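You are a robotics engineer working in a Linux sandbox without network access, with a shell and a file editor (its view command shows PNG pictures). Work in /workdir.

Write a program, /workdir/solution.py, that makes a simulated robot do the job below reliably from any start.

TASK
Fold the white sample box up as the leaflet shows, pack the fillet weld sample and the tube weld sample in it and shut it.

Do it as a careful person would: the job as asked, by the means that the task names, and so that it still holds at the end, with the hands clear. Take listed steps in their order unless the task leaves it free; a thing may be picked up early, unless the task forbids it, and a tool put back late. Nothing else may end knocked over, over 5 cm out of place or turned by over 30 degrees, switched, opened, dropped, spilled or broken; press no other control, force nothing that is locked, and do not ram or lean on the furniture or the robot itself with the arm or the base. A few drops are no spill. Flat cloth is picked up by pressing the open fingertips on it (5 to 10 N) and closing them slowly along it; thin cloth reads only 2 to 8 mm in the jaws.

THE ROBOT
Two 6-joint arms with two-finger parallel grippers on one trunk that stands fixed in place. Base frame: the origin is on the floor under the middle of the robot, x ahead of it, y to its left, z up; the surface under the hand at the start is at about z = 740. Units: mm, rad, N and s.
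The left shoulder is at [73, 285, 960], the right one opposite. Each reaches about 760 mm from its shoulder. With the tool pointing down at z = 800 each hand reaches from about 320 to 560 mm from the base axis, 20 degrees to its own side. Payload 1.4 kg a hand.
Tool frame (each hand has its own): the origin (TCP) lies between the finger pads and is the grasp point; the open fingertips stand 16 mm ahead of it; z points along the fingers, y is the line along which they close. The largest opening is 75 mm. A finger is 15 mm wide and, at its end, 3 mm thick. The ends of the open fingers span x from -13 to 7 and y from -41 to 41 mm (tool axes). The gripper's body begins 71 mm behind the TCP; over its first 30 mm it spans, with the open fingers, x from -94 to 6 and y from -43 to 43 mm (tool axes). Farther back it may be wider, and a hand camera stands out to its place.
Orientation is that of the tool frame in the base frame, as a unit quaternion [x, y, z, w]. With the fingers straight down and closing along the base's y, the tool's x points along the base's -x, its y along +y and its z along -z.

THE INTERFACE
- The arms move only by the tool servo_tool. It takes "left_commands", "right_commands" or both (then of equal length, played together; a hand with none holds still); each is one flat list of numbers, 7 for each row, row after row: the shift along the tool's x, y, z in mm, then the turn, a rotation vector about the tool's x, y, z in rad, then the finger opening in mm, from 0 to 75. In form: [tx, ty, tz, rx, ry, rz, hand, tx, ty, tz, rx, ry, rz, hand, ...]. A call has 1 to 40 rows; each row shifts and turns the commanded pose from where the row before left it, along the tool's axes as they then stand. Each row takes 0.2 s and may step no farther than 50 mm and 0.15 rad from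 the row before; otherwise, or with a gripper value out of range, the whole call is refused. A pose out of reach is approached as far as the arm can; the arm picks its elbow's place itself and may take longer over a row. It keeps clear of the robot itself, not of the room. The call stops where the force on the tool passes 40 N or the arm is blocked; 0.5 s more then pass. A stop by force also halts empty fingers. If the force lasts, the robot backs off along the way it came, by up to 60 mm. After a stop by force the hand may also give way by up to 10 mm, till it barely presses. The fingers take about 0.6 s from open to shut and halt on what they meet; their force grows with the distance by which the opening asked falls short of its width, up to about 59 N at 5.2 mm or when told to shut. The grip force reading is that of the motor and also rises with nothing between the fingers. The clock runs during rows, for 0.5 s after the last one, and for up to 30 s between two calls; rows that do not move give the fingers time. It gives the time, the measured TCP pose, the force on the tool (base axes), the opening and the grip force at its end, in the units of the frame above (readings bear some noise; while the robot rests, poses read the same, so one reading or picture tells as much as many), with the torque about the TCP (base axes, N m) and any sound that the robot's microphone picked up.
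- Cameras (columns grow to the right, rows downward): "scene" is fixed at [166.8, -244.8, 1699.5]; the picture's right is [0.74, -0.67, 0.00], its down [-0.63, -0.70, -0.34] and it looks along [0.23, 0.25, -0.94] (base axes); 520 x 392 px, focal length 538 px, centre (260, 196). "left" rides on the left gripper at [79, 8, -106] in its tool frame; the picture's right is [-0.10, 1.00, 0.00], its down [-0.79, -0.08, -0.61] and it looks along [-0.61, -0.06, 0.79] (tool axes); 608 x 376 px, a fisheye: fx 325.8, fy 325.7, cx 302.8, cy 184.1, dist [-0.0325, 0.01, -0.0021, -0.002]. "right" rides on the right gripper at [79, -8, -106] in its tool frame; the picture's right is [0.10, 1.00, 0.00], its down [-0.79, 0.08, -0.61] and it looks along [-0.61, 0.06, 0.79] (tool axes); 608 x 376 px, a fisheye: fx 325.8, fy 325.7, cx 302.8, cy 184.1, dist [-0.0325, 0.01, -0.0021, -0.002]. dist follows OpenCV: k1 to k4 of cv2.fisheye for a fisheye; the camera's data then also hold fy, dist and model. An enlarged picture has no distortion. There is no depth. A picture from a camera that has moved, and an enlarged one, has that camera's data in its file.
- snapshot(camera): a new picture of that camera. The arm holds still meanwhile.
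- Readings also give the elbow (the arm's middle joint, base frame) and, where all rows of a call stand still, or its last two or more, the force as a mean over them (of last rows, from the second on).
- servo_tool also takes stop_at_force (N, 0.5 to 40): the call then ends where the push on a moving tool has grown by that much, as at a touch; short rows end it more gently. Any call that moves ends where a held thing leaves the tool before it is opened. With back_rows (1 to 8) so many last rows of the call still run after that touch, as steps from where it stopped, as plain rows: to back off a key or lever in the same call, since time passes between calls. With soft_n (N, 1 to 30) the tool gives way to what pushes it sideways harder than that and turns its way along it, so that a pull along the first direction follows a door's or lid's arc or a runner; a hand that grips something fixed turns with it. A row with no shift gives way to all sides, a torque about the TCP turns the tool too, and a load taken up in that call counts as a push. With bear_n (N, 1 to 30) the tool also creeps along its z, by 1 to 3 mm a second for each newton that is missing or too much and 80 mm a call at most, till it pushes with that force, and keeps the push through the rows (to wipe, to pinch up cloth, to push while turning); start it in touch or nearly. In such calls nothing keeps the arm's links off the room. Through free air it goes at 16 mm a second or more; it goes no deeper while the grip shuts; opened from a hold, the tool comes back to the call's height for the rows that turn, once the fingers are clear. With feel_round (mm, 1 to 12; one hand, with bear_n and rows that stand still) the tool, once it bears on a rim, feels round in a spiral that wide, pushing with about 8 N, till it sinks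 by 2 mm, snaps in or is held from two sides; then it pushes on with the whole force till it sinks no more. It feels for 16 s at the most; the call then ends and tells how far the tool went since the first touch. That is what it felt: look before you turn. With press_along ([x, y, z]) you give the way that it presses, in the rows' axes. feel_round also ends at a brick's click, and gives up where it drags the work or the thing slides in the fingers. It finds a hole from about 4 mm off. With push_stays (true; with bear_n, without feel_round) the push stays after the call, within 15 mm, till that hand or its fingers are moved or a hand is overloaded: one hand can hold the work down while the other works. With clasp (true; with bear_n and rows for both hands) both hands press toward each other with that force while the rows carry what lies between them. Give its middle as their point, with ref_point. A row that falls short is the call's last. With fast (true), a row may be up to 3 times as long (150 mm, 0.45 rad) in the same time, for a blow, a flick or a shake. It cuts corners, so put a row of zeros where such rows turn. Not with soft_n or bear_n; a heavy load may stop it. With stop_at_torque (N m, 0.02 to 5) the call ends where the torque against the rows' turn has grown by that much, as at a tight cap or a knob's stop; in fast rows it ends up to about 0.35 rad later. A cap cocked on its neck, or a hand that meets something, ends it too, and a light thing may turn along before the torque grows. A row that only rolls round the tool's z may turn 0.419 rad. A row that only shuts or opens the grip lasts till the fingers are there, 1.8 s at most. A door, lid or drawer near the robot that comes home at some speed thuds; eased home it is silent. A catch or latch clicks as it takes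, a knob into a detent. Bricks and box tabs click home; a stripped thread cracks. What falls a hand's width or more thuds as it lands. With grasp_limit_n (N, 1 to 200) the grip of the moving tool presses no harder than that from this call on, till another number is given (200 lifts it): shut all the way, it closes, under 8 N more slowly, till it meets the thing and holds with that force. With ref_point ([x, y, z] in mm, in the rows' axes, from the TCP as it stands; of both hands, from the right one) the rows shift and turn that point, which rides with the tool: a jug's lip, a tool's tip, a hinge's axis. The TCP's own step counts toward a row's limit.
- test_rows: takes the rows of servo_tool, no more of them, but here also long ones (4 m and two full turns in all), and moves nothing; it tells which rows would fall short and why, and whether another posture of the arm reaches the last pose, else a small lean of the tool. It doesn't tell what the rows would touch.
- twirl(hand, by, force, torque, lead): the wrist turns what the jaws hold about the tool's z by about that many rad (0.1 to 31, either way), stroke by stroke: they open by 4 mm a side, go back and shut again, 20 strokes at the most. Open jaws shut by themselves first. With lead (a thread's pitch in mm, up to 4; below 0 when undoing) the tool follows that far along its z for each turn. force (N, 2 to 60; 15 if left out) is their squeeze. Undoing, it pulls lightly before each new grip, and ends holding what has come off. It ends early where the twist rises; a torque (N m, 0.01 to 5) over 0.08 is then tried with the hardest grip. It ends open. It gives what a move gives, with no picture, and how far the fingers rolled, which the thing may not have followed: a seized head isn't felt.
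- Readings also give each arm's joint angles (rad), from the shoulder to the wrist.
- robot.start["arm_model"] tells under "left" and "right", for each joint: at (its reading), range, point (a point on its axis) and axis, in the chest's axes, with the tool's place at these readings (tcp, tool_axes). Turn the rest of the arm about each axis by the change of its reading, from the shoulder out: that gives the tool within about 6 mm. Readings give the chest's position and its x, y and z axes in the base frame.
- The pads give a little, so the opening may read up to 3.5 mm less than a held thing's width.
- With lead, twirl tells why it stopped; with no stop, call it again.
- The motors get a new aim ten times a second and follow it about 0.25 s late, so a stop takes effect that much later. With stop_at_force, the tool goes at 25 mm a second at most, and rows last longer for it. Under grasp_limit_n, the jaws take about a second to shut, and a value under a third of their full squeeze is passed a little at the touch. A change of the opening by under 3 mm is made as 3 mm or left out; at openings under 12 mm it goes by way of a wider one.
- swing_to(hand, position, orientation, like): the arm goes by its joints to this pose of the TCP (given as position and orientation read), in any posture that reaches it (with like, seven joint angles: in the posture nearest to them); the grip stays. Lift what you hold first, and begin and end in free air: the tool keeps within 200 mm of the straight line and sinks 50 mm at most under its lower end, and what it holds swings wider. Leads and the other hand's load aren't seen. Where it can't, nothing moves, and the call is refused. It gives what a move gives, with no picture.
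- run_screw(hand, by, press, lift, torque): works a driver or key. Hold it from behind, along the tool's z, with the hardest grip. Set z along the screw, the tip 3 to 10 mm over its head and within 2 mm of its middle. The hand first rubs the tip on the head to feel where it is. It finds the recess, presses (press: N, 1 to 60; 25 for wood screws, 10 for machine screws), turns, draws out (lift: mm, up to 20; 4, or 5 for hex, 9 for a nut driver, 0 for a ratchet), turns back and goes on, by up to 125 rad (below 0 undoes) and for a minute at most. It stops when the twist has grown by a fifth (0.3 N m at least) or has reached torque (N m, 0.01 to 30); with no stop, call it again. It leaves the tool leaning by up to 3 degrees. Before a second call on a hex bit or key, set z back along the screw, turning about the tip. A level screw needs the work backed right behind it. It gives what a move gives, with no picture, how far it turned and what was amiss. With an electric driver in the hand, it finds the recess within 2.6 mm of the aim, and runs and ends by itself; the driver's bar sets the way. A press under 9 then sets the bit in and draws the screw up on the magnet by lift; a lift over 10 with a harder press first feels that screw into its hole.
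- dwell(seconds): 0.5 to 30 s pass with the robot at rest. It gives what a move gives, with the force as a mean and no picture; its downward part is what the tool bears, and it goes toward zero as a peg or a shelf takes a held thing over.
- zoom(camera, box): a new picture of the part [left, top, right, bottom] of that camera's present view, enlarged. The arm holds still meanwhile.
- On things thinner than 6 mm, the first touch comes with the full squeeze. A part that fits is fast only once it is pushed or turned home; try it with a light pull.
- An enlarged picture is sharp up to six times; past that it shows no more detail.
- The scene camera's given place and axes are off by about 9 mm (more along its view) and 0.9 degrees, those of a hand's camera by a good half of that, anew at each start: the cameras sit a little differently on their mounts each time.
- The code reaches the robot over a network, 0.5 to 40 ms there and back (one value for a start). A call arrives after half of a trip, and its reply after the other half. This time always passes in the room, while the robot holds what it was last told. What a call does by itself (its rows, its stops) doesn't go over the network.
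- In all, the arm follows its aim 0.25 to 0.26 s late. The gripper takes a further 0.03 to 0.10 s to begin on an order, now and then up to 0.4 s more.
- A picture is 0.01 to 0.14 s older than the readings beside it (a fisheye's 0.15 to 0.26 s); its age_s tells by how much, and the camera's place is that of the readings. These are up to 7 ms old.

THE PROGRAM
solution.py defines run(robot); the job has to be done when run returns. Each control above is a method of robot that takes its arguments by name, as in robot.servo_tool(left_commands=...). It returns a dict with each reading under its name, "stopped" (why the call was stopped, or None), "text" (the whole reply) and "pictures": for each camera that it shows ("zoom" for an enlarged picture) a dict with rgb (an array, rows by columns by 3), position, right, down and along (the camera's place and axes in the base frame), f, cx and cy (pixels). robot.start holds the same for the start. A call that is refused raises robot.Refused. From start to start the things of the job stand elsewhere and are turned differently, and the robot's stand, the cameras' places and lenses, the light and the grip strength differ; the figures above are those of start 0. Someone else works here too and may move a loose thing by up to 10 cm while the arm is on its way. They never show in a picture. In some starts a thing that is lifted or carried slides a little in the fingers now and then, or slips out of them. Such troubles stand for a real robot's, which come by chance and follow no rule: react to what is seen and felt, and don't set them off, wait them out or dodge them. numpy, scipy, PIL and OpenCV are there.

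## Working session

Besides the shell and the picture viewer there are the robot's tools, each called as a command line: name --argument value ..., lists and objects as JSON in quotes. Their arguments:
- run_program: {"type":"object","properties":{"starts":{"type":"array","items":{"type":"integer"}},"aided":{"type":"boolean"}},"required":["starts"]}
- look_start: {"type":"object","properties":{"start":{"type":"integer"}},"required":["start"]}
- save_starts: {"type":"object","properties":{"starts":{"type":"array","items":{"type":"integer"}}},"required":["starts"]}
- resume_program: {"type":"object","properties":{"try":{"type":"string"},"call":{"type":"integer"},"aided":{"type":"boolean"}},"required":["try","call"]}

Start 0 reads:
time_s: 0.0
left_position: [273.3, 13.1, 953.0]
left_orientation: [0.004, 1.0, -0.002, 0.005]
left_force: [0.2, -0.2, 0.2]
left_torque: [0.02, -0.01, -0.03]
left_width: 75.0
left_gripper_force: 0.0
left_joint angles: [0.841, 0.433, 0.0, 1.4, 1.299, 1.576, 0.836]
left_elbow: [147.1, 201.9, 1199.9]
right_position: [279.9, -277.1, 1028.2]
right_orientation: [0.001, 1.0, 0.003, 0.001]
right_force: [-0.2, -0.4, -0.5]
right_torque: [0.03, -0.02, -0.05]
right_width: 75.0
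right_gripper_force: 0.1
right_joint angles: [0.082, -0.014, 0.0, 1.646, 1.508, 1.564, 0.082]
right_elbow: [75.9, -299.3, 1224.0]
chest position: [-0.1, -0.1, 960.0]
chest axes: [[1.0, -0.0004, 0.0], [0.0004, 1.0, 0.0], [0.0, 0.0, 1.0]]
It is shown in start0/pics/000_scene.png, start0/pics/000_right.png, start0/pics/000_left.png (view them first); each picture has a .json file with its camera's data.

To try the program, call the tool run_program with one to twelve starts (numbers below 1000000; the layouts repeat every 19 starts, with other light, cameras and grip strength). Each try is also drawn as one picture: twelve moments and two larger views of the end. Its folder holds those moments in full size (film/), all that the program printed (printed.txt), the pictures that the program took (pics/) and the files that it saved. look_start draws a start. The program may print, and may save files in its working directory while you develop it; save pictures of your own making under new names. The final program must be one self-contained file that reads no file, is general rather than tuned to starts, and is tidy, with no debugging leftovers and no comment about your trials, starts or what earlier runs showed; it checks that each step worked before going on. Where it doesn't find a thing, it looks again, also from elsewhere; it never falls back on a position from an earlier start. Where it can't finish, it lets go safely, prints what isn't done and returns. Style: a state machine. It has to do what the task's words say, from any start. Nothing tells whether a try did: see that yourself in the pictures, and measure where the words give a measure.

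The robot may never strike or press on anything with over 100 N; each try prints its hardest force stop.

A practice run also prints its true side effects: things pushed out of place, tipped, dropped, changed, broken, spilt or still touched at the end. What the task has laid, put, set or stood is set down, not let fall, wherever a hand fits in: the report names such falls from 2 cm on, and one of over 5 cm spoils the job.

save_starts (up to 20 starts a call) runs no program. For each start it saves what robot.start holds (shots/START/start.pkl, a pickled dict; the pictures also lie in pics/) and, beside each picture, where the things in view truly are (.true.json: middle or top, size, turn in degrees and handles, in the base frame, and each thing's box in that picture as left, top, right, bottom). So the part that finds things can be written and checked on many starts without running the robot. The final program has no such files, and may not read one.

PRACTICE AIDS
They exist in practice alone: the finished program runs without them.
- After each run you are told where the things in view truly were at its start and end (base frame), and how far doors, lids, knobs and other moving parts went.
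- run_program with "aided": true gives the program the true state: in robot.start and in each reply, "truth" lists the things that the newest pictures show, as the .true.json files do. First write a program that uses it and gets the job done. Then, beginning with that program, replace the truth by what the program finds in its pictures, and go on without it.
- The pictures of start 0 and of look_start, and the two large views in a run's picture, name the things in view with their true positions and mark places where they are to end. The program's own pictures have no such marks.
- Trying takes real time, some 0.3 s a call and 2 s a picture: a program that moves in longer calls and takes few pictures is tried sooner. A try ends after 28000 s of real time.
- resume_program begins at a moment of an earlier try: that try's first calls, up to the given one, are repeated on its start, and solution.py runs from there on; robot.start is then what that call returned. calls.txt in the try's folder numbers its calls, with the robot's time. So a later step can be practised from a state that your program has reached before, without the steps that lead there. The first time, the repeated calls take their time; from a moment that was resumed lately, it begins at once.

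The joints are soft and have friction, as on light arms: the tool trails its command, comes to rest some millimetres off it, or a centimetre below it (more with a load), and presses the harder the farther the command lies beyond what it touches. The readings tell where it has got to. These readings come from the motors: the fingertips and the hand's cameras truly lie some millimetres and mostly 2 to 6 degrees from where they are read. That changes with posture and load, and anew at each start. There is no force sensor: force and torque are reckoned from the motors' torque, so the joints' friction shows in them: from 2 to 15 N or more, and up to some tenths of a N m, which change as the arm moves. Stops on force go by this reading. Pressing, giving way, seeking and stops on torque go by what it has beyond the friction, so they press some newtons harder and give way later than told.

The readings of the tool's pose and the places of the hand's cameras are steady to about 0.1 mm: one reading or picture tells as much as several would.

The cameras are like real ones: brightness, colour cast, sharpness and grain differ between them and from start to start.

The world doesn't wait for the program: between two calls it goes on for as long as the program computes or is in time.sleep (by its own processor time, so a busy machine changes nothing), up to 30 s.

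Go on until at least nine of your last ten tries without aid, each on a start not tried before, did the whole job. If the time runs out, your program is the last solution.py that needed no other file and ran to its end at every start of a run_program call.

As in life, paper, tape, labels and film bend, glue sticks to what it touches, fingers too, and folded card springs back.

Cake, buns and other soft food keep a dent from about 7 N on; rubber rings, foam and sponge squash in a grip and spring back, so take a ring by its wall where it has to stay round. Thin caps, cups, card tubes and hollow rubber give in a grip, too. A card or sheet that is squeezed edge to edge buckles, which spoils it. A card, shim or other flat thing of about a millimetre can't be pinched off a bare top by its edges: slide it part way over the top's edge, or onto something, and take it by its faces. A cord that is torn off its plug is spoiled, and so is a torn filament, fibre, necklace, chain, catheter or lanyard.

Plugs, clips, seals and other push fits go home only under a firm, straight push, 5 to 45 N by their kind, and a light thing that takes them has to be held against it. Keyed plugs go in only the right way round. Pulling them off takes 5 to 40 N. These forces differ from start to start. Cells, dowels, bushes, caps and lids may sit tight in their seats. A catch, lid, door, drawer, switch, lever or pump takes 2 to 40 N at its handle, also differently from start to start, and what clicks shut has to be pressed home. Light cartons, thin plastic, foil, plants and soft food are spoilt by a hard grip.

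```bash
cd /workdir; ls -laR . | head -50; cat start0/pics/*.json; nproc; free -g; python3 -V
```

```text
.:
total 16
drwxr-xr-x  4 agent agent 4096 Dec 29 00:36 .
drwxr-xr-x 22 root  root  4096 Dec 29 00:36 ..
drwxr-xr-x  2 agent agent 4096 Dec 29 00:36 pics
drwxr-xr-x  3 agent agent 4096 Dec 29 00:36 start0

./pics:
total 8
drwxr-xr-x 2 agent agent 4096 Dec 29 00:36 .
drwxr-xr-x 4 agent agent 4096 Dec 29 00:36 ..

./start0:
total 12
drwxr-xr-x 3 agent agent 4096 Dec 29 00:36 .
drwxr-xr-x 4 agent agent 4096 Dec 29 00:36 ..
drwxr-xr-x 2 agent agent 4096 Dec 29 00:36 pics

./start0/pics:
total 1016
drwxr-xr-x 2 agent agent   4096 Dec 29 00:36 .
drwxr-xr-x 3 agent agent   4096 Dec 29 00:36 ..
-rw-r--r-- 1 agent agent    272 Jan  1  1970 000_left.json
-rw-r--r-- 1 agent agent 307942 Jan  1  1970 000_left.png
-rw-r--r-- 1 agent agent    270 Jan  1  1970 000_right.json
-rw-r--r-- 1 agent agent 371028 Jan  1  1970 000_right.png
-rw-r--r-- 1 agent agent    196 Jan  1  1970 000_scene.json
-rw-r--r-- 1 agent agent 335430 Jan  1  1970 000_scene.png
{"position": [192.5, 21.9, 1058.9], "right": [0.1042, 0.9946, -0.0044], "down": [0.7804, -0.0791, 0.6202], "along": [0.6165, -0.0681, -0.7844], "f": 325.8, "cx": 302.8, "cy": 184.1, "fy": 325.7, "dist": [-0.0325, 0.01, -0.0021, -0.002], "model": "fisheye", "age_s": 0.182}{"position": [200.2, -286.2, 1134.5], "right": [-0.0963, 0.9953, 0.0061], "down": [0.7867, 0.0724, 0.6131], "along": [0.6098, 0.0639, -0.79], "f": 325.8, "cx": 302.8, "cy": 184.1, "fy": 325.7, "dist": [-0.0325, 0.01, -0.0021, -0.002], "model": "fisheye", "age_s": 0.234}{"position": [166.8, -244.8, 1699.5], "right": [0.7449, -0.6672, 0.0], "down": [-0.6281, -0.7013, -0.3373], "along": [0.225, 0.2512, -0.9414], "f": 538.5, "cx": 260.0, "cy": 196.0, "age_s": 0.072}2
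               total        used        free      shared  buff/cache   available
Mem:               3           0           3           0           0           3
Swap:              0           0           0
Python 3.13.15
```

View /workdir/start0/pics/000_scene.png

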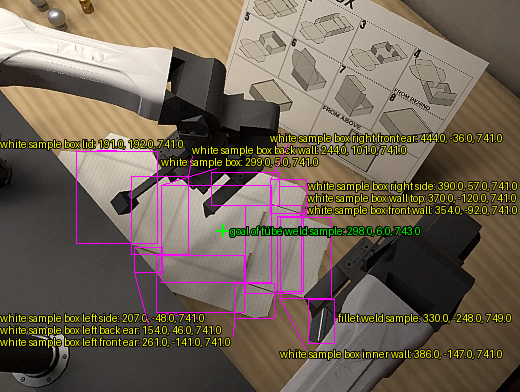

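View /workdir/start0/pics/000_right.png

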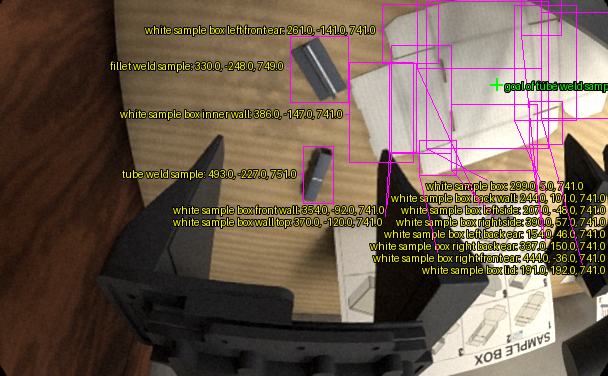

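View /workdir/start0/pics/000_left.png

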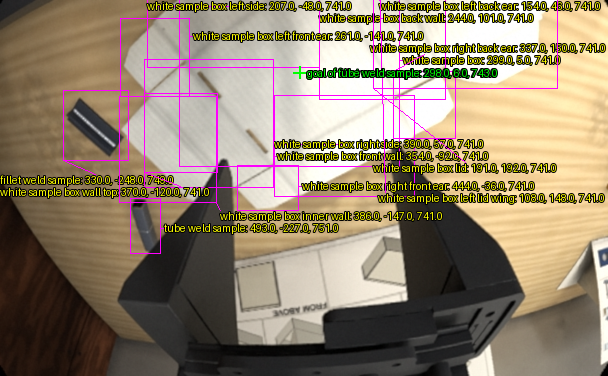

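save_starts --starts '[0,1,2,3,4,5,6,7,8,9,10,11,12,13,14,15,16,17,18]'

```text
shots/0: start.pkl, pics/000_scene.true.json, pics/000_right.true.json, pics/000_left.true.json
shots/1: start.pkl, pics/000_scene.true.json, pics/000_right.true.json, pics/000_left.true.json
shots/2: start.pkl, pics/000_scene.true.json, pics/000_right.true.json, pics/000_left.true.json
shots/3: start.pkl, pics/000_scene.true.json, pics/000_right.true.json, pics/000_left.true.json
shots/4: start.pkl, pics/000_scene.true.json, pics/000_right.true.json, pics/000_left.true.json
shots/5: start.pkl, pics/000_scene.true.json, pics/000_right.true.json, pics/000_left.true.json
shots/6: start.pkl, pics/000_scene.true.json, pics/000_right.true.json, pics/000_left.true.json
shots/7: start.pkl, pics/000_scene.true.json, pics/000_right.true.json, pics/000_left.true.json
shots/8: start.pkl, pics/000_scene.true.json, pics/000_right.true.json, pics/000_left.true.json
shots/9: start.pkl, pics/000_scene.true.json, pics/000_right.true.json, pics/000_left.true.json
shots/10: start.pkl, pics/000_scene.true.json, pics/000_right.true.json, pics/000_left.true.json
shots/11: start.pkl, pics/000_scene.true.json, pics/000_right.true.json, pics/000_left.true.json
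shots/12: start.pkl, pics/000_scene.true.json, pics/000_right.true.json, pics/000_left.true.json
shots/13: start.pkl, pics/000_scene.true.json, pics/000_right.true.json, pics/000_left.true.json
shots/14: start.pkl, pics/000_scene.true.json, pics/000_right.true.json, pics/000_left.true.json
shots/15: start.pkl, pics/000_scene.true.json, pics/000_right.true.json, pics/000_left.true.json
shots/16: start.pkl, pics/000_scene.true.json, pics/000_right.true.json, pics/000_left.true.json
shots/17: start.pkl, pics/000_scene.true.json, pics/000_right.true.json, pics/000_left.true.json
shots/18: start.pkl, pics/000_scene.true.json, pics/000_right.true.json, pics/000_left.true.json
```

```bash
cd /workdir; ls -R shots/0; cat shots/0/pics/000_scene.true.json; echo; python3 -c "
import pickle
s=pickle.load(open('shots/0/start.pkl','rb'))
for k,v in s.items():
    if k!='pictures': print(k,':',v)
for k,v in s['pictures'].items(): print(k,{a:(b if a!='rgb' else b.shape) for a,b in v.items()})
"; pip list 2>/dev/null
```

```text
shots/0:
pics
start.pkl

shots/0/pics:
000_left.json
000_left.png
000_left.true.json
000_right.json
000_right.png
000_right.true.json
000_scene.json
000_scene.png
000_scene.true.json
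{"time_s": 0.0, "things": [{"name": "white sample box", "centre": [299.0, 5.0, 741.0], "size": [153.0, 163.0, 3.0], "yaw": 30.0, "tilt": 0, "foot_top_z": [740.0, 743.0], "box": [161, 185, 271, 282]}, {"name": "fillet weld sample", "centre": [330.0, -248.0, 749.0], "size": [80.0, 40.0, 18.0], "yaw": 37.0, "tilt": 0, "foot_top_z": [740.0, 758.0], "box": [308, 299, 334, 343]}, {"name": "white sample box inside", "top": [298.0, 6.0, 743.0], "size": [126.0, 126.0], "yaw": 30.0}, {"name": "tube weld sample", "centre": [493.0, -227.0, 751.0], "size": [90.0, 20.0, 20.0], "yaw": -8.0, "tilt": 1, "foot_top_z": [740.0, 761.0]}, {"name": "white sample box back wall", "centre": [244.0, 101.0, 741.0], "moves": "turns", "axis": [0.87, 0.5, 0.0], "pivot": [258.0, 75.0, 741.0], "now": -0.0, "shut_open": [90.0, 0.0], "box": [131, 176, 188, 254]}, {"name": "white sample box left side", "centre": [207.0, -48.0, 741.0], "moves": "turns", "axis": [-0.5, 0.87, 0.0], "pivot": [232.0, -33.0, 741.0], "now": -0.0, "shut_open": [90.0, 0.0], "box": [156, 255, 244, 312]}, {"name": "white sample box right side", "centre": [390.0, 57.0, 741.0], "moves": "turns", "axis": [0.5, -0.87, 0.0], "pivot": [365.0, 43.0, 741.0], "now": -0.0, "shut_open": [90.0, 0.0], "box": [211, 172, 279, 205]}, {"name": "white sample box left back ear", "centre": [154.0, 46.0, 741.0], "handles": [[152.0, 71.0, 741.0]], "moves": "turns", "axis": [0.87, 0.5, 0.0], "pivot": [168.0, 20.0, 741.0], "now": 0.0, "shut_open": [90.0, 0.0], "box": [134, 247, 162, 272]}, {"name": "white sample box front wall", "centre": [354.0, -92.0, 741.0], "moves": "turns", "axis": [-0.87, -0.5, 0.0], "pivot": [339.0, -66.0, 741.0], "now": -0.0, "shut_open": [90.0, 0.0], "box": [245, 205, 301, 293]}, {"name": "white sample box right back ear", "centre":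 [337.0, 150.0, 741.0], "handles": [[322.0, 168.0, 741.0]], "moves": "turns", "axis": [0.87, 0.5, 0.0], "pivot": [352.0, 125.0, 741.0], "now": 0.0, "shut_open": [90.0, 0.0]}, {"name": "white sample box left front ear", "centre": [261.0, -141.0, 741.0], "handles": [[282.0, -155.0, 741.0]], "moves": "turns", "axis": [-0.87, -0.5, 0.0], "pivot": [245.0, -116.0, 741.0], "now": -0.0, "shut_open": [90.0, 0.0], "box": [234, 283, 274, 318]}, {"name": "white sample box wall top", "centre": [370.0, -120.0, 741.0], "moves": "turns", "axis": [-0.87, -0.5, 0.0], "pivot": [368.0, -117.0, 741.0], "now": -0.0, "shut_open": [90.0, 0.0], "box": [277, 216, 303, 291]}, {"name": "white sample box right front ear", "centre": [444.0, -36.0, 741.0], "handles": [[451.0, -58.0, 741.0]], "moves": "turns", "axis": [-0.87, -0.5, 0.0], "pivot": [430.0, -11.0, 741.0], "now": -0.0, "shut_open": [90.0, 0.0], "box": [270, 179, 306, 213]}, {"name": "white sample box lid", "centre": [191.0, 192.0, 741.0], "moves": "turns", "axis": [0.87, 0.5, 0.0], "pivot": [229.0, 126.0, 741.0], "now": -0.0, "shut_open": [90.0, 0.0], "box": [76, 151, 157, 243]}, {"name": "white sample box inner wall", "centre": [386.0, -147.0, 741.0], "handles": [[396.0, -165.0, 741.0]], "moves": "turns", "axis": [-0.87, -0.5, 0.0], "pivot": [371.0, -123.0, 741.0], "now": -0.0, "shut_open": [90.0, 0.0], "box": [280, 217, 331, 298]}, {"name": "white sample box left lid wing", "centre": [108.0, 148.0, 741.0], "handles": [[84.0, 151.0, 741.0]], "moves": "turns", "axis": [-0.5, 0.87, 0.0], "pivot": [129.0, 157.0, 741.0], "now": 0.0, "shut_open": [90.0, 0.0]}]}
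stopped : None
text : time_s: 0.0
left_position: [273.3, 13.1, 953.0]
left_orientation: [0.004, 1.0, -0.002, 0.005]
left_force: [0.2, -0.2, 0.2]
left_torque: [0.02, -0.01, -0.03]
left_width: 75.0
left_gripper_force: 0.0
left_joint angles: [0.841, 0.433, 0.0, 1.4, 1.299, 1.576, 0.836]
left_elbow: [147.1, 201.9, 1199.9]
right_position: [279.9, -277.1, 1028.2]
right_orientation: [0.001, 1.0, 0.003, 0.001]
right_force: [-0.2, -0.4, -0.5]
right_torque: [0.03, -0.02, -0.05]
right_width: 75.0
right_gripper_force: 0.1
right_joint angles: [0.082, -0.014, 0.0, 1.646, 1.508, 1.564, 0.082]
right_elbow: [75.9, -299.3, 1224.0]
chest position: [-0.1, -0.1, 960.0]
chest axes: [[1.0, -0.0004, 0.0], [0.0004, 1.0, 0.0], [0.0, 0.0, 1.0]]
time_s : 0.0
left_position : [273.3, 13.1, 953.0]
left_orientation : [0.004, 1.0, -0.002, 0.005]
left_force : [0.2, -0.2, 0.2]
left_torque : [0.02, -0.01, -0.03]
left_width : 75.0
left_gripper_force : 0.0
left_joint angles : [0.841, 0.433, 0.0, 1.4, 1.299, 1.576, 0.836]
left_elbow : [147.1, 201.9, 1199.9]
right_position : [279.9, -277.1, 1028.2]
right_orientation : [0.001, 1.0, 0.003, 0.001]
right_force : [-0.2, -0.4, -0.5]
right_torque : [0.03, -0.02, -0.05]
right_width : 75.0
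right_gripper_force : 0.1
right_joint angles : [0.082, -0.014, 0.0, 1.646, 1.508, 1.564, 0.082]
right_elbow : [75.9, -299.3, 1224.0]
chest position : [-0.1, -0.1, 960.0]
chest axes : [[1.0, -0.0004, 0.0], [0.0004, 1.0, 0.0], [0.0, 0.0, 1.0]]
arm_model : {'left': {'at': [0.84195, 0.43337, 0.0, 1.40028, 1.29765, 1.57551, 0.83584], 'range': [[-2.58309, 3.01942], [-1.53589, 2.05949], [0.0, 0.0], [0.03491, 3.05433], [-1.53589, 1.53589], [0.03491, 3.10669], [-2.05949, 2.05949]], 'point': [[60.0, 300.0, -40.9], [73.3, 285.1, 0.0], [73.3, 285.1, 0.0], [147.1, 202.4, 239.6], [315.1, 14.3, 233.9], [341.9, -15.7, 160.3], [316.0, 13.6, 124.6]], 'axis': [[0.0, 0.0, -1.0], [0.7459, 0.6661, 0.0], [0.0, 0.0, 0.0], [0.7459, 0.6661, 0.0], [0.7459, 0.6661, 0.0], [0.666, -0.7459, 0.0102], [-0.0103, 0.0045, 0.9999]], 'slides': [False, False, False, False, False, False, False], 'tcp': [273.3, 13.2, -6.9], 'tool_axes': [[-0.9999, 0.006, -0.0103], [0.006, 1.0, -0.0045], [0.0103, -0.0045, -0.9999]]}, 'right': {'at': [0.08203, -0.01379, 0.0, 1.64654, 1.50709, 1.56364, 0.08255], 'range': [[-2.58309, 3.01942], [-1.53589, 2.05949], [0.0, 0.0], [0.03491, 3.05433], [-1.53589, 1.53589], [0.03491, 3.10669], [-2.05949, 2.05949]], 'point': [[60.0, -300.0, -40.9], [79.9, -298.3, 0.0], [79.9, -298.3, 0.0], [76.3, -298.6, 264.0], [323.7, -278.3, 308.7], [363.2, -275.1, 234.8], [323.9, -278.1, 199.4]], 'axis': [[0.0, 0.0, 1.0], [-0.0819, 0.9966, 0.0], [0.0, 0.0, 0.0], [-0.0819, 0.9966, 0.0], [-0.0819, 0.9966, 0.0], [-0.9966, -0.0819, -0.0018], [0.0012, 0.0073, -1.0]], 'slides': [False, False, False, False, False, False, False], 'tcp': [280.0, -277.1, 68.4], 'tool_axes': [[-1.0, 0.0005, -0.0012], [0.0005, 1.0, 0.0073], [0.0012, 0.0073, -1.0]]}}
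scene {'position': array([ 166.8, -244.8, 1699.5]), 'right': array([ 0.7449, -0.6672,  0.    ]), 'down': array([-0.6281, -0.7013, -0.3373]), 'along': array([ 0.225 ,  0.2512, -0.9414]), 'f': 538.5, 'cx': 260.0, 'cy': 196.0, 'age_s': 0.072, 'rgb': (392, 520, 3)}
right {'position': array([ 200.2, -286.2, 1134.5]), 'right': array([-0.0963,  0.9953,  0.0061]), 'down': array([0.7867, 0.0724, 0.6131]), 'along': array([ 0.6098,  0.0639, -0.79  ]), 'f': 325.8, 'cx': 302.8, 'cy': 184.1, 'fy': 325.7, 'dist': array([-0.0325,  0.01  , -0.0021, -0.002 ]), 'model': 'fisheye', 'age_s': 0.234, 'rgb': (376, 608, 3)}
left {'position': array([ 192.5,   21.9, 1058.9]), 'right': array([ 0.1042,  0.9946, -0.0044]), 'down': array([ 0.7804, -0.0791,  0.6202]), 'along': array([ 0.6165, -0.0681, -0.7844]), 'f': 325.8, 'cx': 302.8, 'cy': 184.1, 'fy': 325.7, 'dist': array([-0.0325,  0.01  , -0.0021, -0.002 ]), 'model': 'fisheye', 'age_s': 0.182, 'rgb': (376, 608, 3)}
```

```bash
cd /workdir; mkdir -p tmp; python3 -c "
import pickle, numpy as np
from PIL import Image
ims=[pickle.load(open(f'shots/{i}/start.pkl','rb'))['pictures']['scene']['rgb'] for i in range(19)]
for n,(a,b) in enumerate([(0,9),(9,18)]):
    W=Image.new('RGB',(520*3,392*3))
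    for j,i in enumerate(range(a,b)):
        W.paste(Image.fromarray(ims[i]),(520*(j%3),392*(j//3)))
    W.save(f'tmp/m{n}.png')
"
```

```text
(no output)
```

View /workdir/tmp/m0.png

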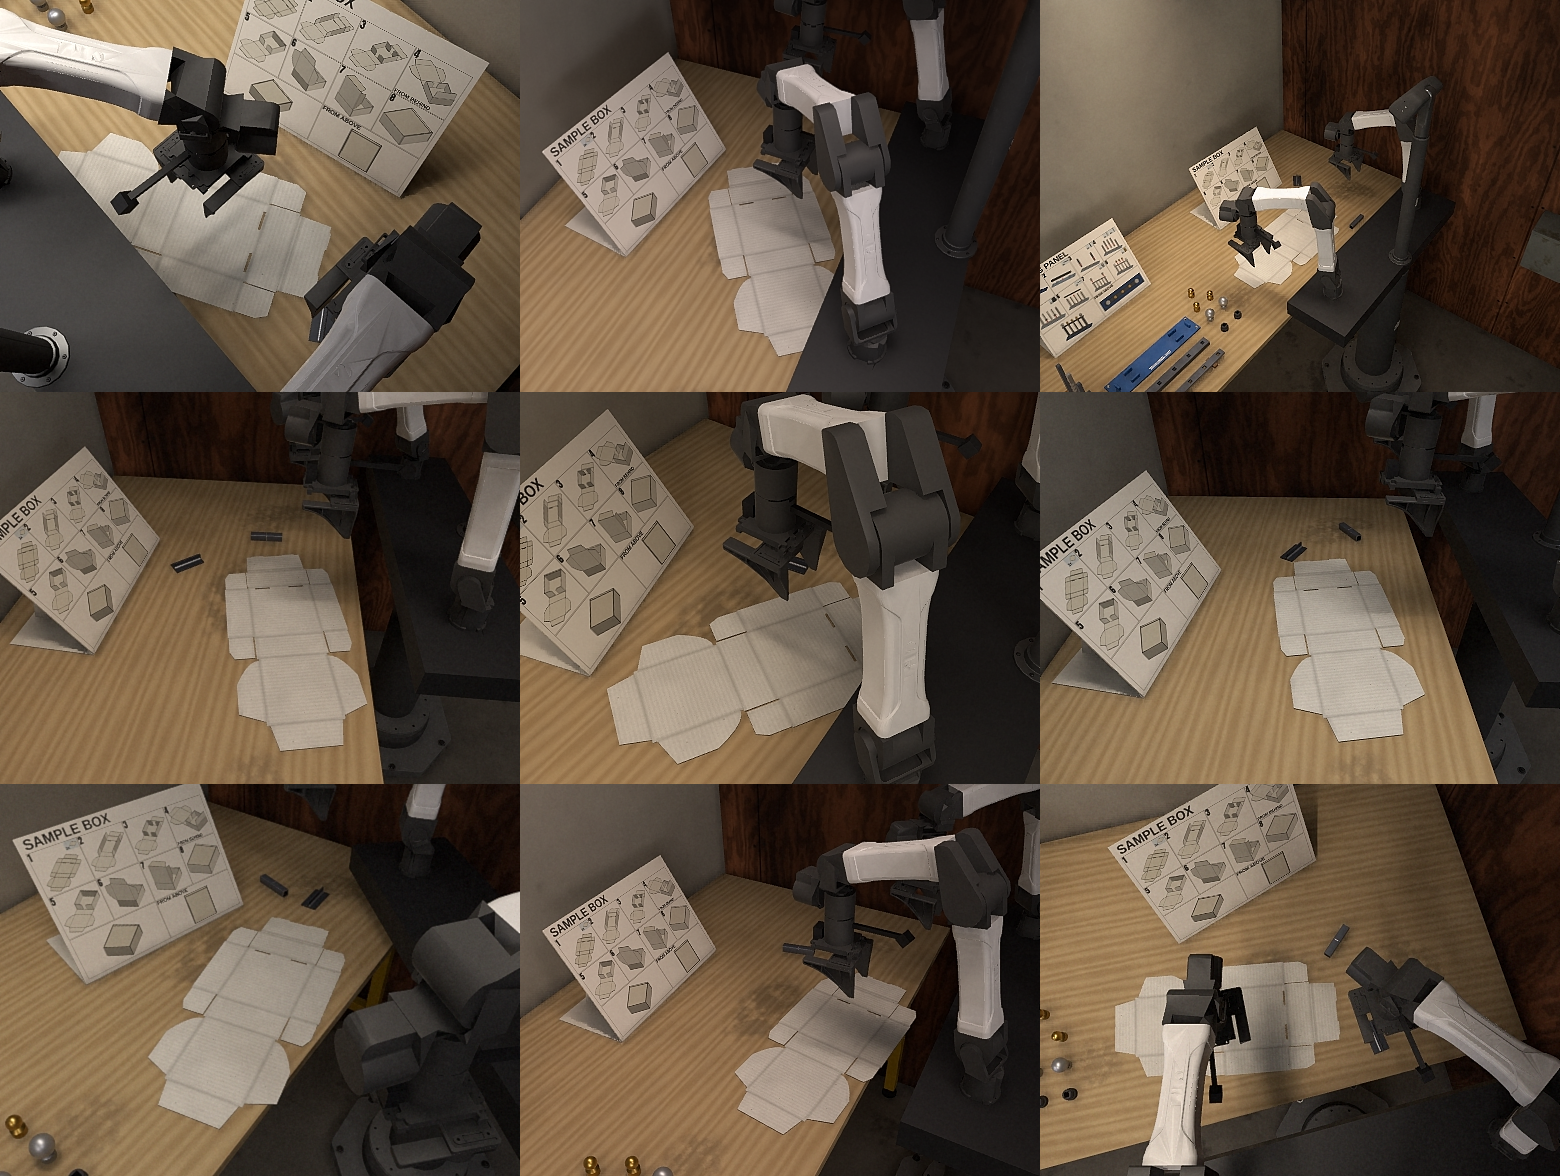

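View /workdir/tmp/m1.png

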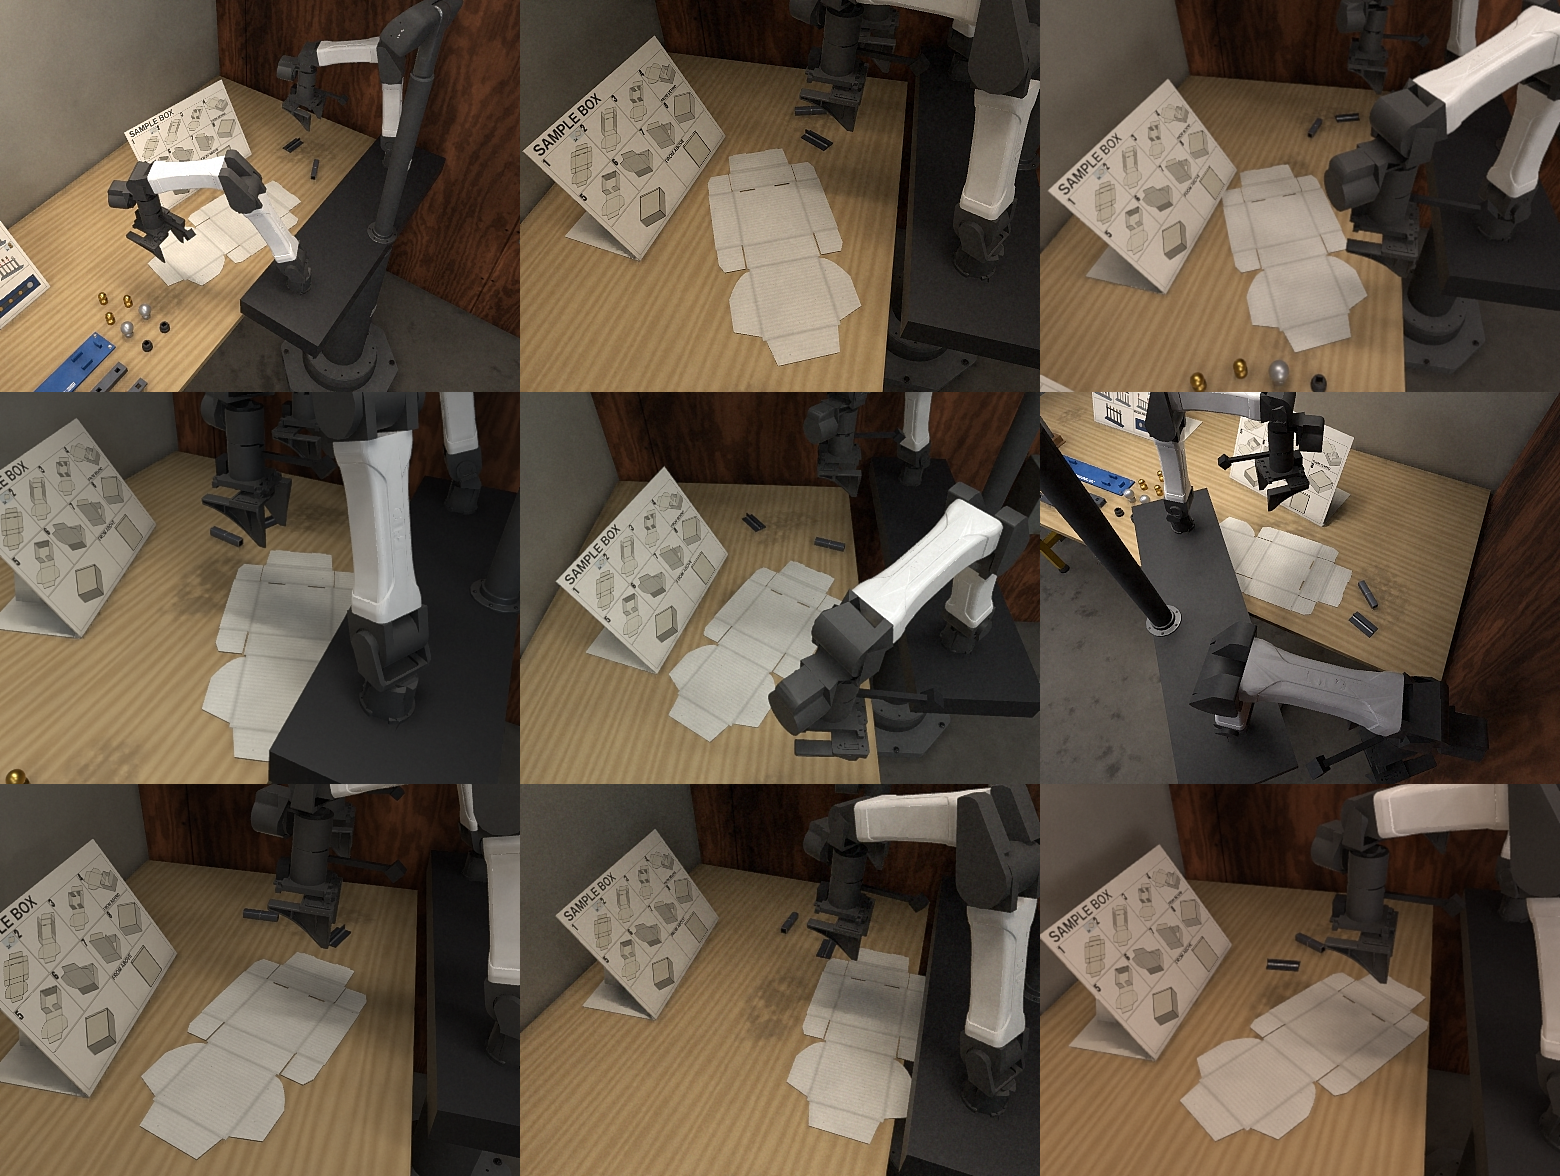

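```bash
cd /workdir; python3 -c "
import json,pickle
for i in range(19):
    th={}
    for c in ['scene','left','right']:
        for t in json.load(open(f'shots/{i}/pics/000_{c}.true.json'))['things']: th[t['name']]=t
    s=pickle.load(open(f'shots/{i}/start.pkl','rb'))
    print(i, s['left_position'], s['right_position'], s['pictures']['scene']['position'], s['pictures']['scene']['f'],s['pictures']['scene']['rgb'].shape, s['chest position'])
    for n,t in th.items():
        if 'moves' not in t and 'inside' not in n: print('    ',n,t.get('centre'),t.get('size'),t.get('yaw'),t.get('foot_top_z'))
"; python3 -c "import scipy,cv2,numpy,PIL;print(scipy.__version__,cv2.__version__,numpy.__version__)"; python3 -c "import matplotlib"; python3 -c "import mujoco"; which gcc g++
```

```text
0 [273.3, 13.1, 953.0] [279.9, -277.1, 1028.2] [ 166.8 -244.8 1699.5] 538.5 (392, 520, 3) [-0.1, -0.1, 960.0]
     white sample box [299.0, 5.0, 741.0] [153.0, 163.0, 3.0] 30.0 [740.0, 743.0]
     fillet weld sample [330.0, -248.0, 749.0] [80.0, 40.0, 18.0] 37.0 [740.0, 758.0]
     tube weld sample [493.0, -227.0, 751.0] [90.0, 20.0, 20.0] -8.0 [740.0, 761.0]
1 [272.5, 29.3, 953.0] [367.2, -334.4, 951.9] [  35.7  787.8 1760.7] 538.5 (392, 520, 3) [-0.1, 0.1, 960.0]
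     white sample box [375.0, 14.0, 741.0] [153.0, 163.0, 3.0] 35.0 [740.0, 743.0]
     fillet weld sample [452.0, -250.0, 749.0] [80.0, 40.0, 18.0] 143.0 [740.0, 758.0]
     tube weld sample [317.0, -239.0, 751.0] [90.0, 20.0, 20.0] -115.0 [740.0, 761.0]
2 [289.5, 417.9, 989.7] [319.2, -231.3, 952.9] [-602.4 1384.6 2326.2] 538.5 (392, 520, 3) [0.1, 0.2, 959.9]
     white sample box [417.0, 39.0, 741.0] [153.0, 163.0, 3.0] 0.0 [740.0, 743.0]
     fillet weld sample [645.0, -259.0, 749.0] [80.0, 40.0, 18.0] -50.0 [740.0, 758.0]
     tube weld sample [253.0, -176.0, 751.0] [90.0, 20.0, 20.0] 91.0 [740.0, 761.0]
     large ball finial [396.0, 590.0, 766.0] [36.0, 36.0, 52.0] -90.0 [740.0, 792.0]
     small ball finial [466.0, 590.0, 760.0] [24.0, 24.0, 41.0] -90.0 [740.0, 781.0]
3 [292.7, 160.4, 975.6] [319.2, -94.9, 953.2] [ 415.   879.1 1417.7] 406.4 (392, 520, 3) [0.0, -0.1, 960.0]
     white sample box [408.0, 189.0, 741.0] [153.0, 163.0, 3.0] 11.0 [740.0, 743.0]
     fillet weld sample [671.0, 43.0, 749.0] [80.0, 40.0, 18.0] 39.0 [740.0, 758.0]
     tube weld sample [470.0, -90.0, 751.0] [90.0, 20.0, 20.0] 3.0 [740.0, 761.0]
4 [306.4, 130.3, 952.1] [259.3, -75.9, 992.9] [  14.8  606.8 1505.1] 526.7 (392, 520, 3) [-0.1, 0.1, 959.9]
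     white sample box [310.0, 110.0, 741.0] [153.0, 163.0, 3.0] -33.0 [740.0, 743.0]
     fillet weld sample [454.0, -66.0, 749.0] [80.0, 40.0, 18.0] -171.0 [740.0, 758.0]
     tube weld sample [575.0, -176.0, 751.0] [90.0, 20.0, 20.0] -52.0 [740.0, 761.0]
5 [301.1, 147.2, 985.5] [286.4, -172.1, 997.4] [ 508.6  864.3 1361.8] 412.6 (392, 520, 3) [0.1, 0.0, 960.1]
     white sample box [469.0, 127.0, 741.0] [153.0, 163.0, 3.0] 9.0 [740.0, 743.0]
     fillet weld sample [575.0, -111.0, 749.0] [80.0, 40.0, 18.0] 61.0 [740.0, 758.0]
     tube weld sample [413.0, -221.0, 751.0] [90.0, 20.0, 20.0] 122.0 [740.0, 761.0]
6 [315.0, 346.6, 948.3] [275.5, -368.9, 993.3] [ 568.6  584.8 1440.7] 483.6 (392, 520, 3) [0.1, 0.0, 960.1]
     white sample box [429.0, -124.0, 741.0] [153.0, 163.0, 3.0] -33.0 [740.0, 743.0]
     fillet weld sample [257.0, -386.0, 749.0] [80.0, 40.0, 18.0] -132.0 [740.0, 758.0]
     tube weld sample [350.0, -452.0, 751.0] [90.0, 20.0, 20.0] -60.0 [740.0, 761.0]
     leaflet [668.0, -362.0, 873.0] [420.0, 193.0, 265.0] -148.0 [740.0, 1005.0]
7 [333.1, 213.6, 951.8] [265.1, -66.6, 977.1] [  56.9 1044.4 1598.2] 538.5 (392, 520, 3) [-0.0, 0.0, 960.0]
     white sample box [388.0, 127.0, 741.0] [153.0, 163.0, 3.0] -6.0 [740.0, 743.0]
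     fillet weld sample [502.0, -119.0, 749.0] [80.0, 40.0, 18.0] -79.0 [740.0, 758.0]
     tube weld sample [623.0, -99.0, 751.0] [90.0, 20.0, 20.0] 14.0 [740.0, 761.0]
8 [379.3, 218.2, 952.1] [315.9, -104.8, 952.7] [ 286.5   84.5 1842.6] 443.4 (392, 520, 3) [0.0, 0.1, 960.0]
     white sample box [446.0, 154.0, 741.0] [153.0, 163.0, 3.0] -10.0 [740.0, 743.0]
     fillet weld sample [326.0, -121.0, 749.0] [80.0, 40.0, 18.0] 7.0 [740.0, 758.0]
     tube weld sample [582.0, -92.0, 751.0] [90.0, 20.0, 20.0] -48.0 [740.0, 761.0]
9 [365.6, 464.0, 952.1] [328.7, -217.2, 972.5] [-338.4 1063.5 2061.4] 538.5 (392, 520, 3) [0.0, 0.1, 959.9]
     white sample box [389.0, 110.0, 741.0] [153.0, 163.0, 3.0] -13.0 [740.0, 743.0]
     fillet weld sample [457.0, -309.0, 749.0] [80.0, 40.0, 18.0] 82.0 [740.0, 758.0]
     tube weld sample [314.0, -231.0, 751.0] [90.0, 20.0, 20.0] -67.0 [740.0, 761.0]
     large ball finial [396.0, 640.0, 766.0] [36.0, 36.0, 52.0] -90.0 [740.0, 792.0]
     small ball finial [531.0, 605.0, 760.0] [24.0, 24.0, 41.0] -90.0 [740.0, 781.0]
10 [307.6, 121.0, 999.7] [257.9, -91.7, 1004.4] [ 277.3  766.9 1476.1] 415.1 (392, 520, 3) [-0.1, 0.1, 960.0]
     white sample box [456.0, 177.0, 741.0] [153.0, 163.0, 3.0] 26.0 [740.0, 743.0]
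     fillet weld sample [399.0, -90.0, 749.0] [80.0, 40.0, 18.0] 151.0 [740.0, 758.0]
     tube weld sample [439.0, -203.0, 751.0] [90.0, 20.0, 20.0] -163.0 [740.0, 761.0]
11 [260.2, 470.4, 951.6] [312.0, -120.5, 952.8] [ 370.1  885.2 1454.9] 382.1 (392, 520, 3) [0.0, 0.0, 960.1]
     white sample box [522.0, 235.0, 741.0] [153.0, 163.0, 3.0] 25.0 [740.0, 743.0]
     fillet weld sample [391.0, -262.0, 749.0] [80.0, 40.0, 18.0] -161.0 [740.0, 758.0]
     tube weld sample [490.0, -171.0, 751.0] [90.0, 20.0, 20.0] -103.0 [740.0, 761.0]
     large ball finial [446.0, 690.0, 766.0] [36.0, 36.0, 52.0] -90.0 [740.0, 792.0]
     small ball finial [516.0, 620.0, 760.0] [24.0, 24.0, 41.0] -90.0 [740.0, 781.0]
12 [314.3, 109.6, 952.6] [343.3, -194.6, 952.2] [  32.9  718.  1343.1] 467.5 (392, 520, 3) [-0.2, 0.1, 960.0]
     white sample box [295.0, 54.0, 741.0] [153.0, 163.0, 3.0] 19.0 [740.0, 743.0]
     fillet weld sample [500.0, -217.0, 749.0] [80.0, 40.0, 18.0] 67.0 [740.0, 758.0]
     tube weld sample [545.0, -108.0, 751.0] [90.0, 20.0, 20.0] -10.0 [740.0, 761.0]
13 [308.8, 541.2, 952.3] [263.8, -72.9, 993.4] [ 414.8  812.  1563.3] 413.1 (392, 520, 3) [0.2, -0.1, 959.9]
     white sample box [450.0, 164.0, 741.0] [153.0, 163.0, 3.0] -28.0 [740.0, 743.0]
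     fillet weld sample [539.0, -214.0, 749.0] [80.0, 40.0, 18.0] 129.0 [740.0, 758.0]
     tube weld sample [302.0, -114.0, 751.0] [90.0, 20.0, 20.0] 162.0 [740.0, 761.0]
     large ball finial [446.0, 740.0, 766.0] [36.0, 36.0, 52.0] -90.0 [740.0, 792.0]
     small ball finial [581.0, 705.0, 760.0] [24.0, 24.0, 41.0] -90.0 [740.0, 781.0]
14 [293.2, 162.1, 1025.7] [269.9, -458.8, 1010.8] [ 154.  -496.6 1689.1] 355.1 (392, 520, 3) [0.2, -0.0, 960.2]
     white sample box [320.0, 123.0, 741.0] [153.0, 163.0, 3.0] 47.0 [740.0, 743.0]
     fillet weld sample [470.0, -144.0, 749.0] [80.0, 40.0, 18.0] 115.0 [740.0, 758.0]
     tube weld sample [522.0, -62.0, 751.0] [90.0, 20.0, 20.0] 93.0 [740.0, 761.0]
15 [353.5, 176.9, 953.1] [359.6, -163.0, 953.8] [ 276.8  888.  1391. ] 494.4 (392, 520, 3) [0.1, -0.1, 960.0]
     white sample box [432.0, 170.0, 741.0] [153.0, 163.0, 3.0] -17.0 [740.0, 743.0]
     fillet weld sample [362.0, -130.0, 749.0] [80.0, 40.0, 18.0] -110.0 [740.0, 758.0]
     tube weld sample [561.0, -171.0, 751.0] [90.0, 20.0, 20.0] 179.0 [740.0, 761.0]
16 [317.9, 90.1, 952.5] [323.6, -227.6, 986.2] [ 246.1  732.2 1439.2] 410.7 (392, 520, 3) [-0.1, 0.0, 960.0]
     white sample box [273.0, 34.0, 741.0] [153.0, 163.0, 3.0] 1.0 [740.0, 743.0]
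     fillet weld sample [423.0, -137.0, 749.0] [80.0, 40.0, 18.0] 90.0 [740.0, 758.0]
     tube weld sample [556.0, -212.0, 751.0] [90.0, 20.0, 20.0] 86.0 [740.0, 761.0]
17 [323.0, 89.9, 952.1] [232.3, -498.2, 950.0] [ 284.2  724.2 1391.4] 459.4 (392, 520, 3) [-0.1, 0.1, 960.0]
     white sample box [407.0, 29.0, 741.0] [153.0, 163.0, 3.0] -34.0 [740.0, 743.0]
     fillet weld sample [578.0, -155.0, 749.0] [80.0, 40.0, 18.0] 5.0 [740.0, 758.0]
     tube weld sample [533.0, -257.0, 751.0] [90.0, 20.0, 20.0] -30.0 [740.0, 761.0]
18 [272.4, 27.6, 983.3] [316.6, -235.5, 952.1] [  52.5 -392.8 2142.7] 476.1 (392, 520, 3) [-0.2, 0.0, 960.1]
     white sample box [331.0, 35.0, 741.0] [153.0, 163.0, 3.0] 31.0 [740.0, 743.0]
     fillet weld sample [466.0, -269.0, 749.0] [80.0, 40.0, 18.0] -62.0 [740.0, 758.0]
     tube weld sample [259.0, -338.0, 751.0] [90.0, 20.0, 20.0] -129.0 [740.0, 761.0]
1.16.1 4.12.0 2.3.5Traceback (most recent call last):
  File "<string>", line 1, in <module>
    import matplotlib
ModuleNotFoundError: No module named 'matplotlib'
which: no gcc in (/usr/local/sbin:/usr/local/bin:/usr/sbin:/usr/bin:/sbin:/bin)
which: no g++ in (/usr/local/sbin:/usr/local/bin:/usr/sbin:/usr/bin:/sbin:/bin)
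```

```bash
cd /workdir; cat > solution.py <<'E'
import numpy as np
def run(robot):
    for b in ([10,0,250,200],[20,40,120,115],[90,20,190,95],[140,0,240,75],[40,100,140,175],[100,80,200,155],[160,50,260,125],[120,110,330,360],[170,120,320,230],[130,230,280,345]):
        r=robot.zoom(camera='scene',box=b)
        p=r['pictures']['zoom']
        print({k:(v if k!='rgb' else v.shape) for k,v in p.items()}, r['time_s'] if 'time_s' in r else None)
    print(r['text'])
    for t in r.get('truth',[]): print(t)
E
```

```text
(no output)
```

run_program --starts '[6]' --aided true

```text
start 6: the program ran to its end; ended at 0 s after 10 calls; force stops 0; side effects: none; picture: runs/002_start6/film.png
truly, at the start (base frame, mm): white sample box middle [429.0, -124.0, 741.0], turned -33.0 degrees; fillet weld sample middle [257.0, -386.0, 749.0], turned -132.0 degrees; white sample box inside top [430.0, -122.0, 743.0], turned -33.0 degrees; tube weld sample middle [350.0, -452.0, 751.0], turned -60.0 degrees; white sample box inner wall middle [334.0, -271.0, 741.0], turned to -0.0 degrees (shut 90.0, open 0.0); white sample box wall top middle [352.0, -244.0, 741.0], turned to -0.0 degrees (shut 90.0, open 0.0); white sample box front wall middle [369.0, -217.0, 741.0], turned to -0.0 degrees (shut 90.0, open 0.0); white sample box right front ear middle [460.0, -271.0, 741.0], turned to -0.0 degrees (shut 90.0, open 0.0); white sample box left front ear middle [282.0, -158.0, 741.0], turned to -0.0 degrees (shut 90.0, open 0.0); white sample box left lid wing middle [468.0, 112.0, 741.0], turned to 0.0 degrees (shut 90.0, open 0.0); white sample box left back ear middle [398.0, 24.0, 741.0], turned to 0.0 degrees (shut 90.0, open 0.0); white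 sample box right side middle [518.0, -181.0, 741.0], turned to -0.0 degrees (shut 90.0, open 0.0); white sample box left side middle [340.0, -67.0, 741.0], turned to -0.0 degrees (shut 90.0, open 0.0); white sample box lid flap middle [600.0, 143.0, 741.0], turned to 0.0 degrees (shut 90.0, open 0.0); white sample box lid middle [545.0, 58.0, 741.0], turned to 0.0 degrees (shut 90.0, open 0.0); leaflet middle [668.0, -362.0, 873.0], turned -148.0 degrees
truly, at the end (base frame, mm): white sample box middle [429.0, -124.0, 741.0], turned -33.0 degrees; fillet weld sample middle [257.0, -386.0, 749.0], turned -132.0 degrees; white sample box inside top [430.0, -122.0, 743.0], turned -33.0 degrees; tube weld sample middle [350.0, -452.0, 751.0], turned -60.0 degrees; white sample box inner wall middle [334.0, -271.0, 741.0], turned to -0.0 degrees (shut 90.0, open 0.0); white sample box wall top middle [352.0, -244.0, 741.0], turned to -0.0 degrees (shut 90.0, open 0.0); white sample box front wall middle [369.0, -217.0, 741.0], turned to -0.0 degrees (shut 90.0, open 0.0); white sample box right front ear middle [460.0, -271.0, 741.0], turned to -0.0 degrees (shut 90.0, open 0.0); white sample box left front ear middle [282.0, -158.0, 741.0], turned to -0.0 degrees (shut 90.0, open 0.0); white sample box left lid wing middle [468.0, 112.0, 741.0], turned to 0.0 degrees (shut 90.0, open 0.0); white sample box left back ear middle [398.0, 24.0, 741.0], turned to 0.0 degrees (shut 90.0, open 0.0); white sample box right side middle [518.0, -181.0, 741.0], turned to -0.0 degrees (shut 90.0, open 0.0); white sample box left side middle [340.0, -67.0, 741.0], turned to -0.0 degrees (shut 90.0, open 0.0); white sample box lid flap middle [600.0, 143.0, 741.0], turned to 0.0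 degrees (shut 90.0, open 0.0); white sample box lid middle [545.0, 58.0, 741.0], turned to 0.0 degrees (shut 90.0, open 0.0); leaflet middle [668.0, -362.0, 873.0], turned -148.0 degrees
truly, parts that move: white sample box inner wall turns from 90 (shut) to 0 (open) degrees: -0 at the start, -0 to -0 on the way, -0 at the end; white sample box wall top turns from 90 (shut) to 0 (open) degrees: -0 at the start, -0 to -0 on the way, -0 at the end; white sample box front wall turns from 90 (shut) to 0 (open) degrees: -0 at the start, -0 to -0 on the way, -0 at the end; white sample box right front ear turns from 90 (shut) to 0 (open) degrees: -0 at the start, -0 to -0 on the way, -0 at the end; white sample box left front ear turns from 90 (shut) to 0 (open) degrees: -0 at the start, -0 to -0 on the way, -0 at the end; white sample box left lid wing turns from 90 (shut) to 0 (open) degrees: 0 at the start, 0 to 0 on the way, 0 at the end; white sample box left back ear turns from 90 (shut) to 0 (open) degrees: 0 at the start, 0 to 0 on the way, 0 at the end; white sample box right side turns from 90 (shut) to 0 (open) degrees: -0 at the start, -0 to -0 on the way, -0 at the end
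.0, 'tilt': 1, 'foot_top_z': [740.0, 761.0]}
{'name': 'white sample box inner wall', 'centre': [334.0, -271.0, 741.0], 'handles': [[323.0, -289.0, 741.0]], 'moves': 'turns', 'axis': [-0.84, 0.54, 0.0], 'pivot': [350.0, -247.0, 741.0], 'now': -0.0, 'shut_open': [90.0, 0.0]}
{'name': 'white sample box wall top', 'centre': [352.0, -244.0, 741.0], 'moves': 'turns', 'axis': [-0.84, 0.54, 0.0], 'pivot': [353.0, -241.0, 741.0], 'now': -0.0, 'shut_open': [90.0, 0.0]}
{'name': 'white sample box front wall', 'centre': [369.0, -217.0, 741.0], 'moves': 'turns', 'axis': [-0.84, 0.54, 0.0], 'pivot': [385.0, -192.0, 741.0], 'now': -0.0, 'shut_open': [90.0, 0.0]}
{'name': 'white sample box right front ear', 'centre': [460.0, -271.0, 741.0], 'handles': [[444.0, -288.0, 741.0]], 'moves': 'turns', 'axis': [-0.84, 0.54, 0.0], 'pivot': [476.0, -247.0, 741.0], 'now': -0.0, 'shut_open': [90.0, 0.0]}
{'name': 'white sample box left front ear', 'centre': [282.0, -158.0, 741.0], 'handles': [[279.0, -183.0, 741.0]], 'moves': 'turns', 'axis': [-0.84, 0.54, 0.0], 'pivot': [297.0, -132.0, 741.0], 'now': -0.0, 'shut_open': [90.0, 0.0]}
{'name': 'white sample box left lid wing', 'centre': [468.0, 112.0, 741.0], 'handles': [[459.0, 135.0, 741.0]], 'moves': 'turns', 'axis': [0.54, 0.84, 0.0], 'pivot': [485.0, 97.0, 741.0], 'now': 0.0, 'shut_open': [90.0, 0.0]}
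{'name': 'white sample box left back ear', 'centre': [398.0, 24.0, 741.0], 'handles': [[420.0, 37.0, 741.0]], 'moves': 'turns', 'axis': [0.84, -0.54, 0.0], 'pivot': [381.0, -1.0, 741.0], 'now': 0.0, 'shut_open': [90.0, 0.0]}
{'name': 'white sample box right side', 'centre': [518.0, -181.0, 741.0], 'moves': 'turns', 'axis': [-0.54, -0.84, 0.0], 'pivot': [493.0, -165.0, 741.0], 'now': -0.0, 'shut_open': [90.0, 0.0]}
{'name': 'white sample box left side', 'centre': [340.0, -67.0, 741.0], 'moves': 'turns', 'axis': [0.54, 0.84, 0.0], 'pivot': [364.0, -83.0, 741.0], 'now': -0.0, 'shut_open': [90.0, 0.0]}
{'name': 'white sample box lid flap', 'centre': [600.0, 143.0, 741.0], 'handles': [[609.0, 158.0, 741.0]], 'moves': 'turns', 'axis': [0.84, -0.54, 0.0], 'pivot': [586.0, 123.0, 741.0], 'now': 0.0, 'shut_open': [90.0, 0.0]}
{'name': 'white sample box lid', 'centre': [545.0, 58.0, 741.0], 'moves': 'turns', 'axis': [0.84, -0.54, 0.0], 'pivot': [504.0, -6.0, 741.0], 'now': 0.0, 'shut_open': [90.0, 0.0]}
{'name': 'leaflet', 'centre': [668.0, -362.0, 873.0], 'size': [420.0, 193.0, 265.0], 'yaw': -148.0, 'tilt': 0, 'foot_top_z': [740.0, 1005.0]}
```

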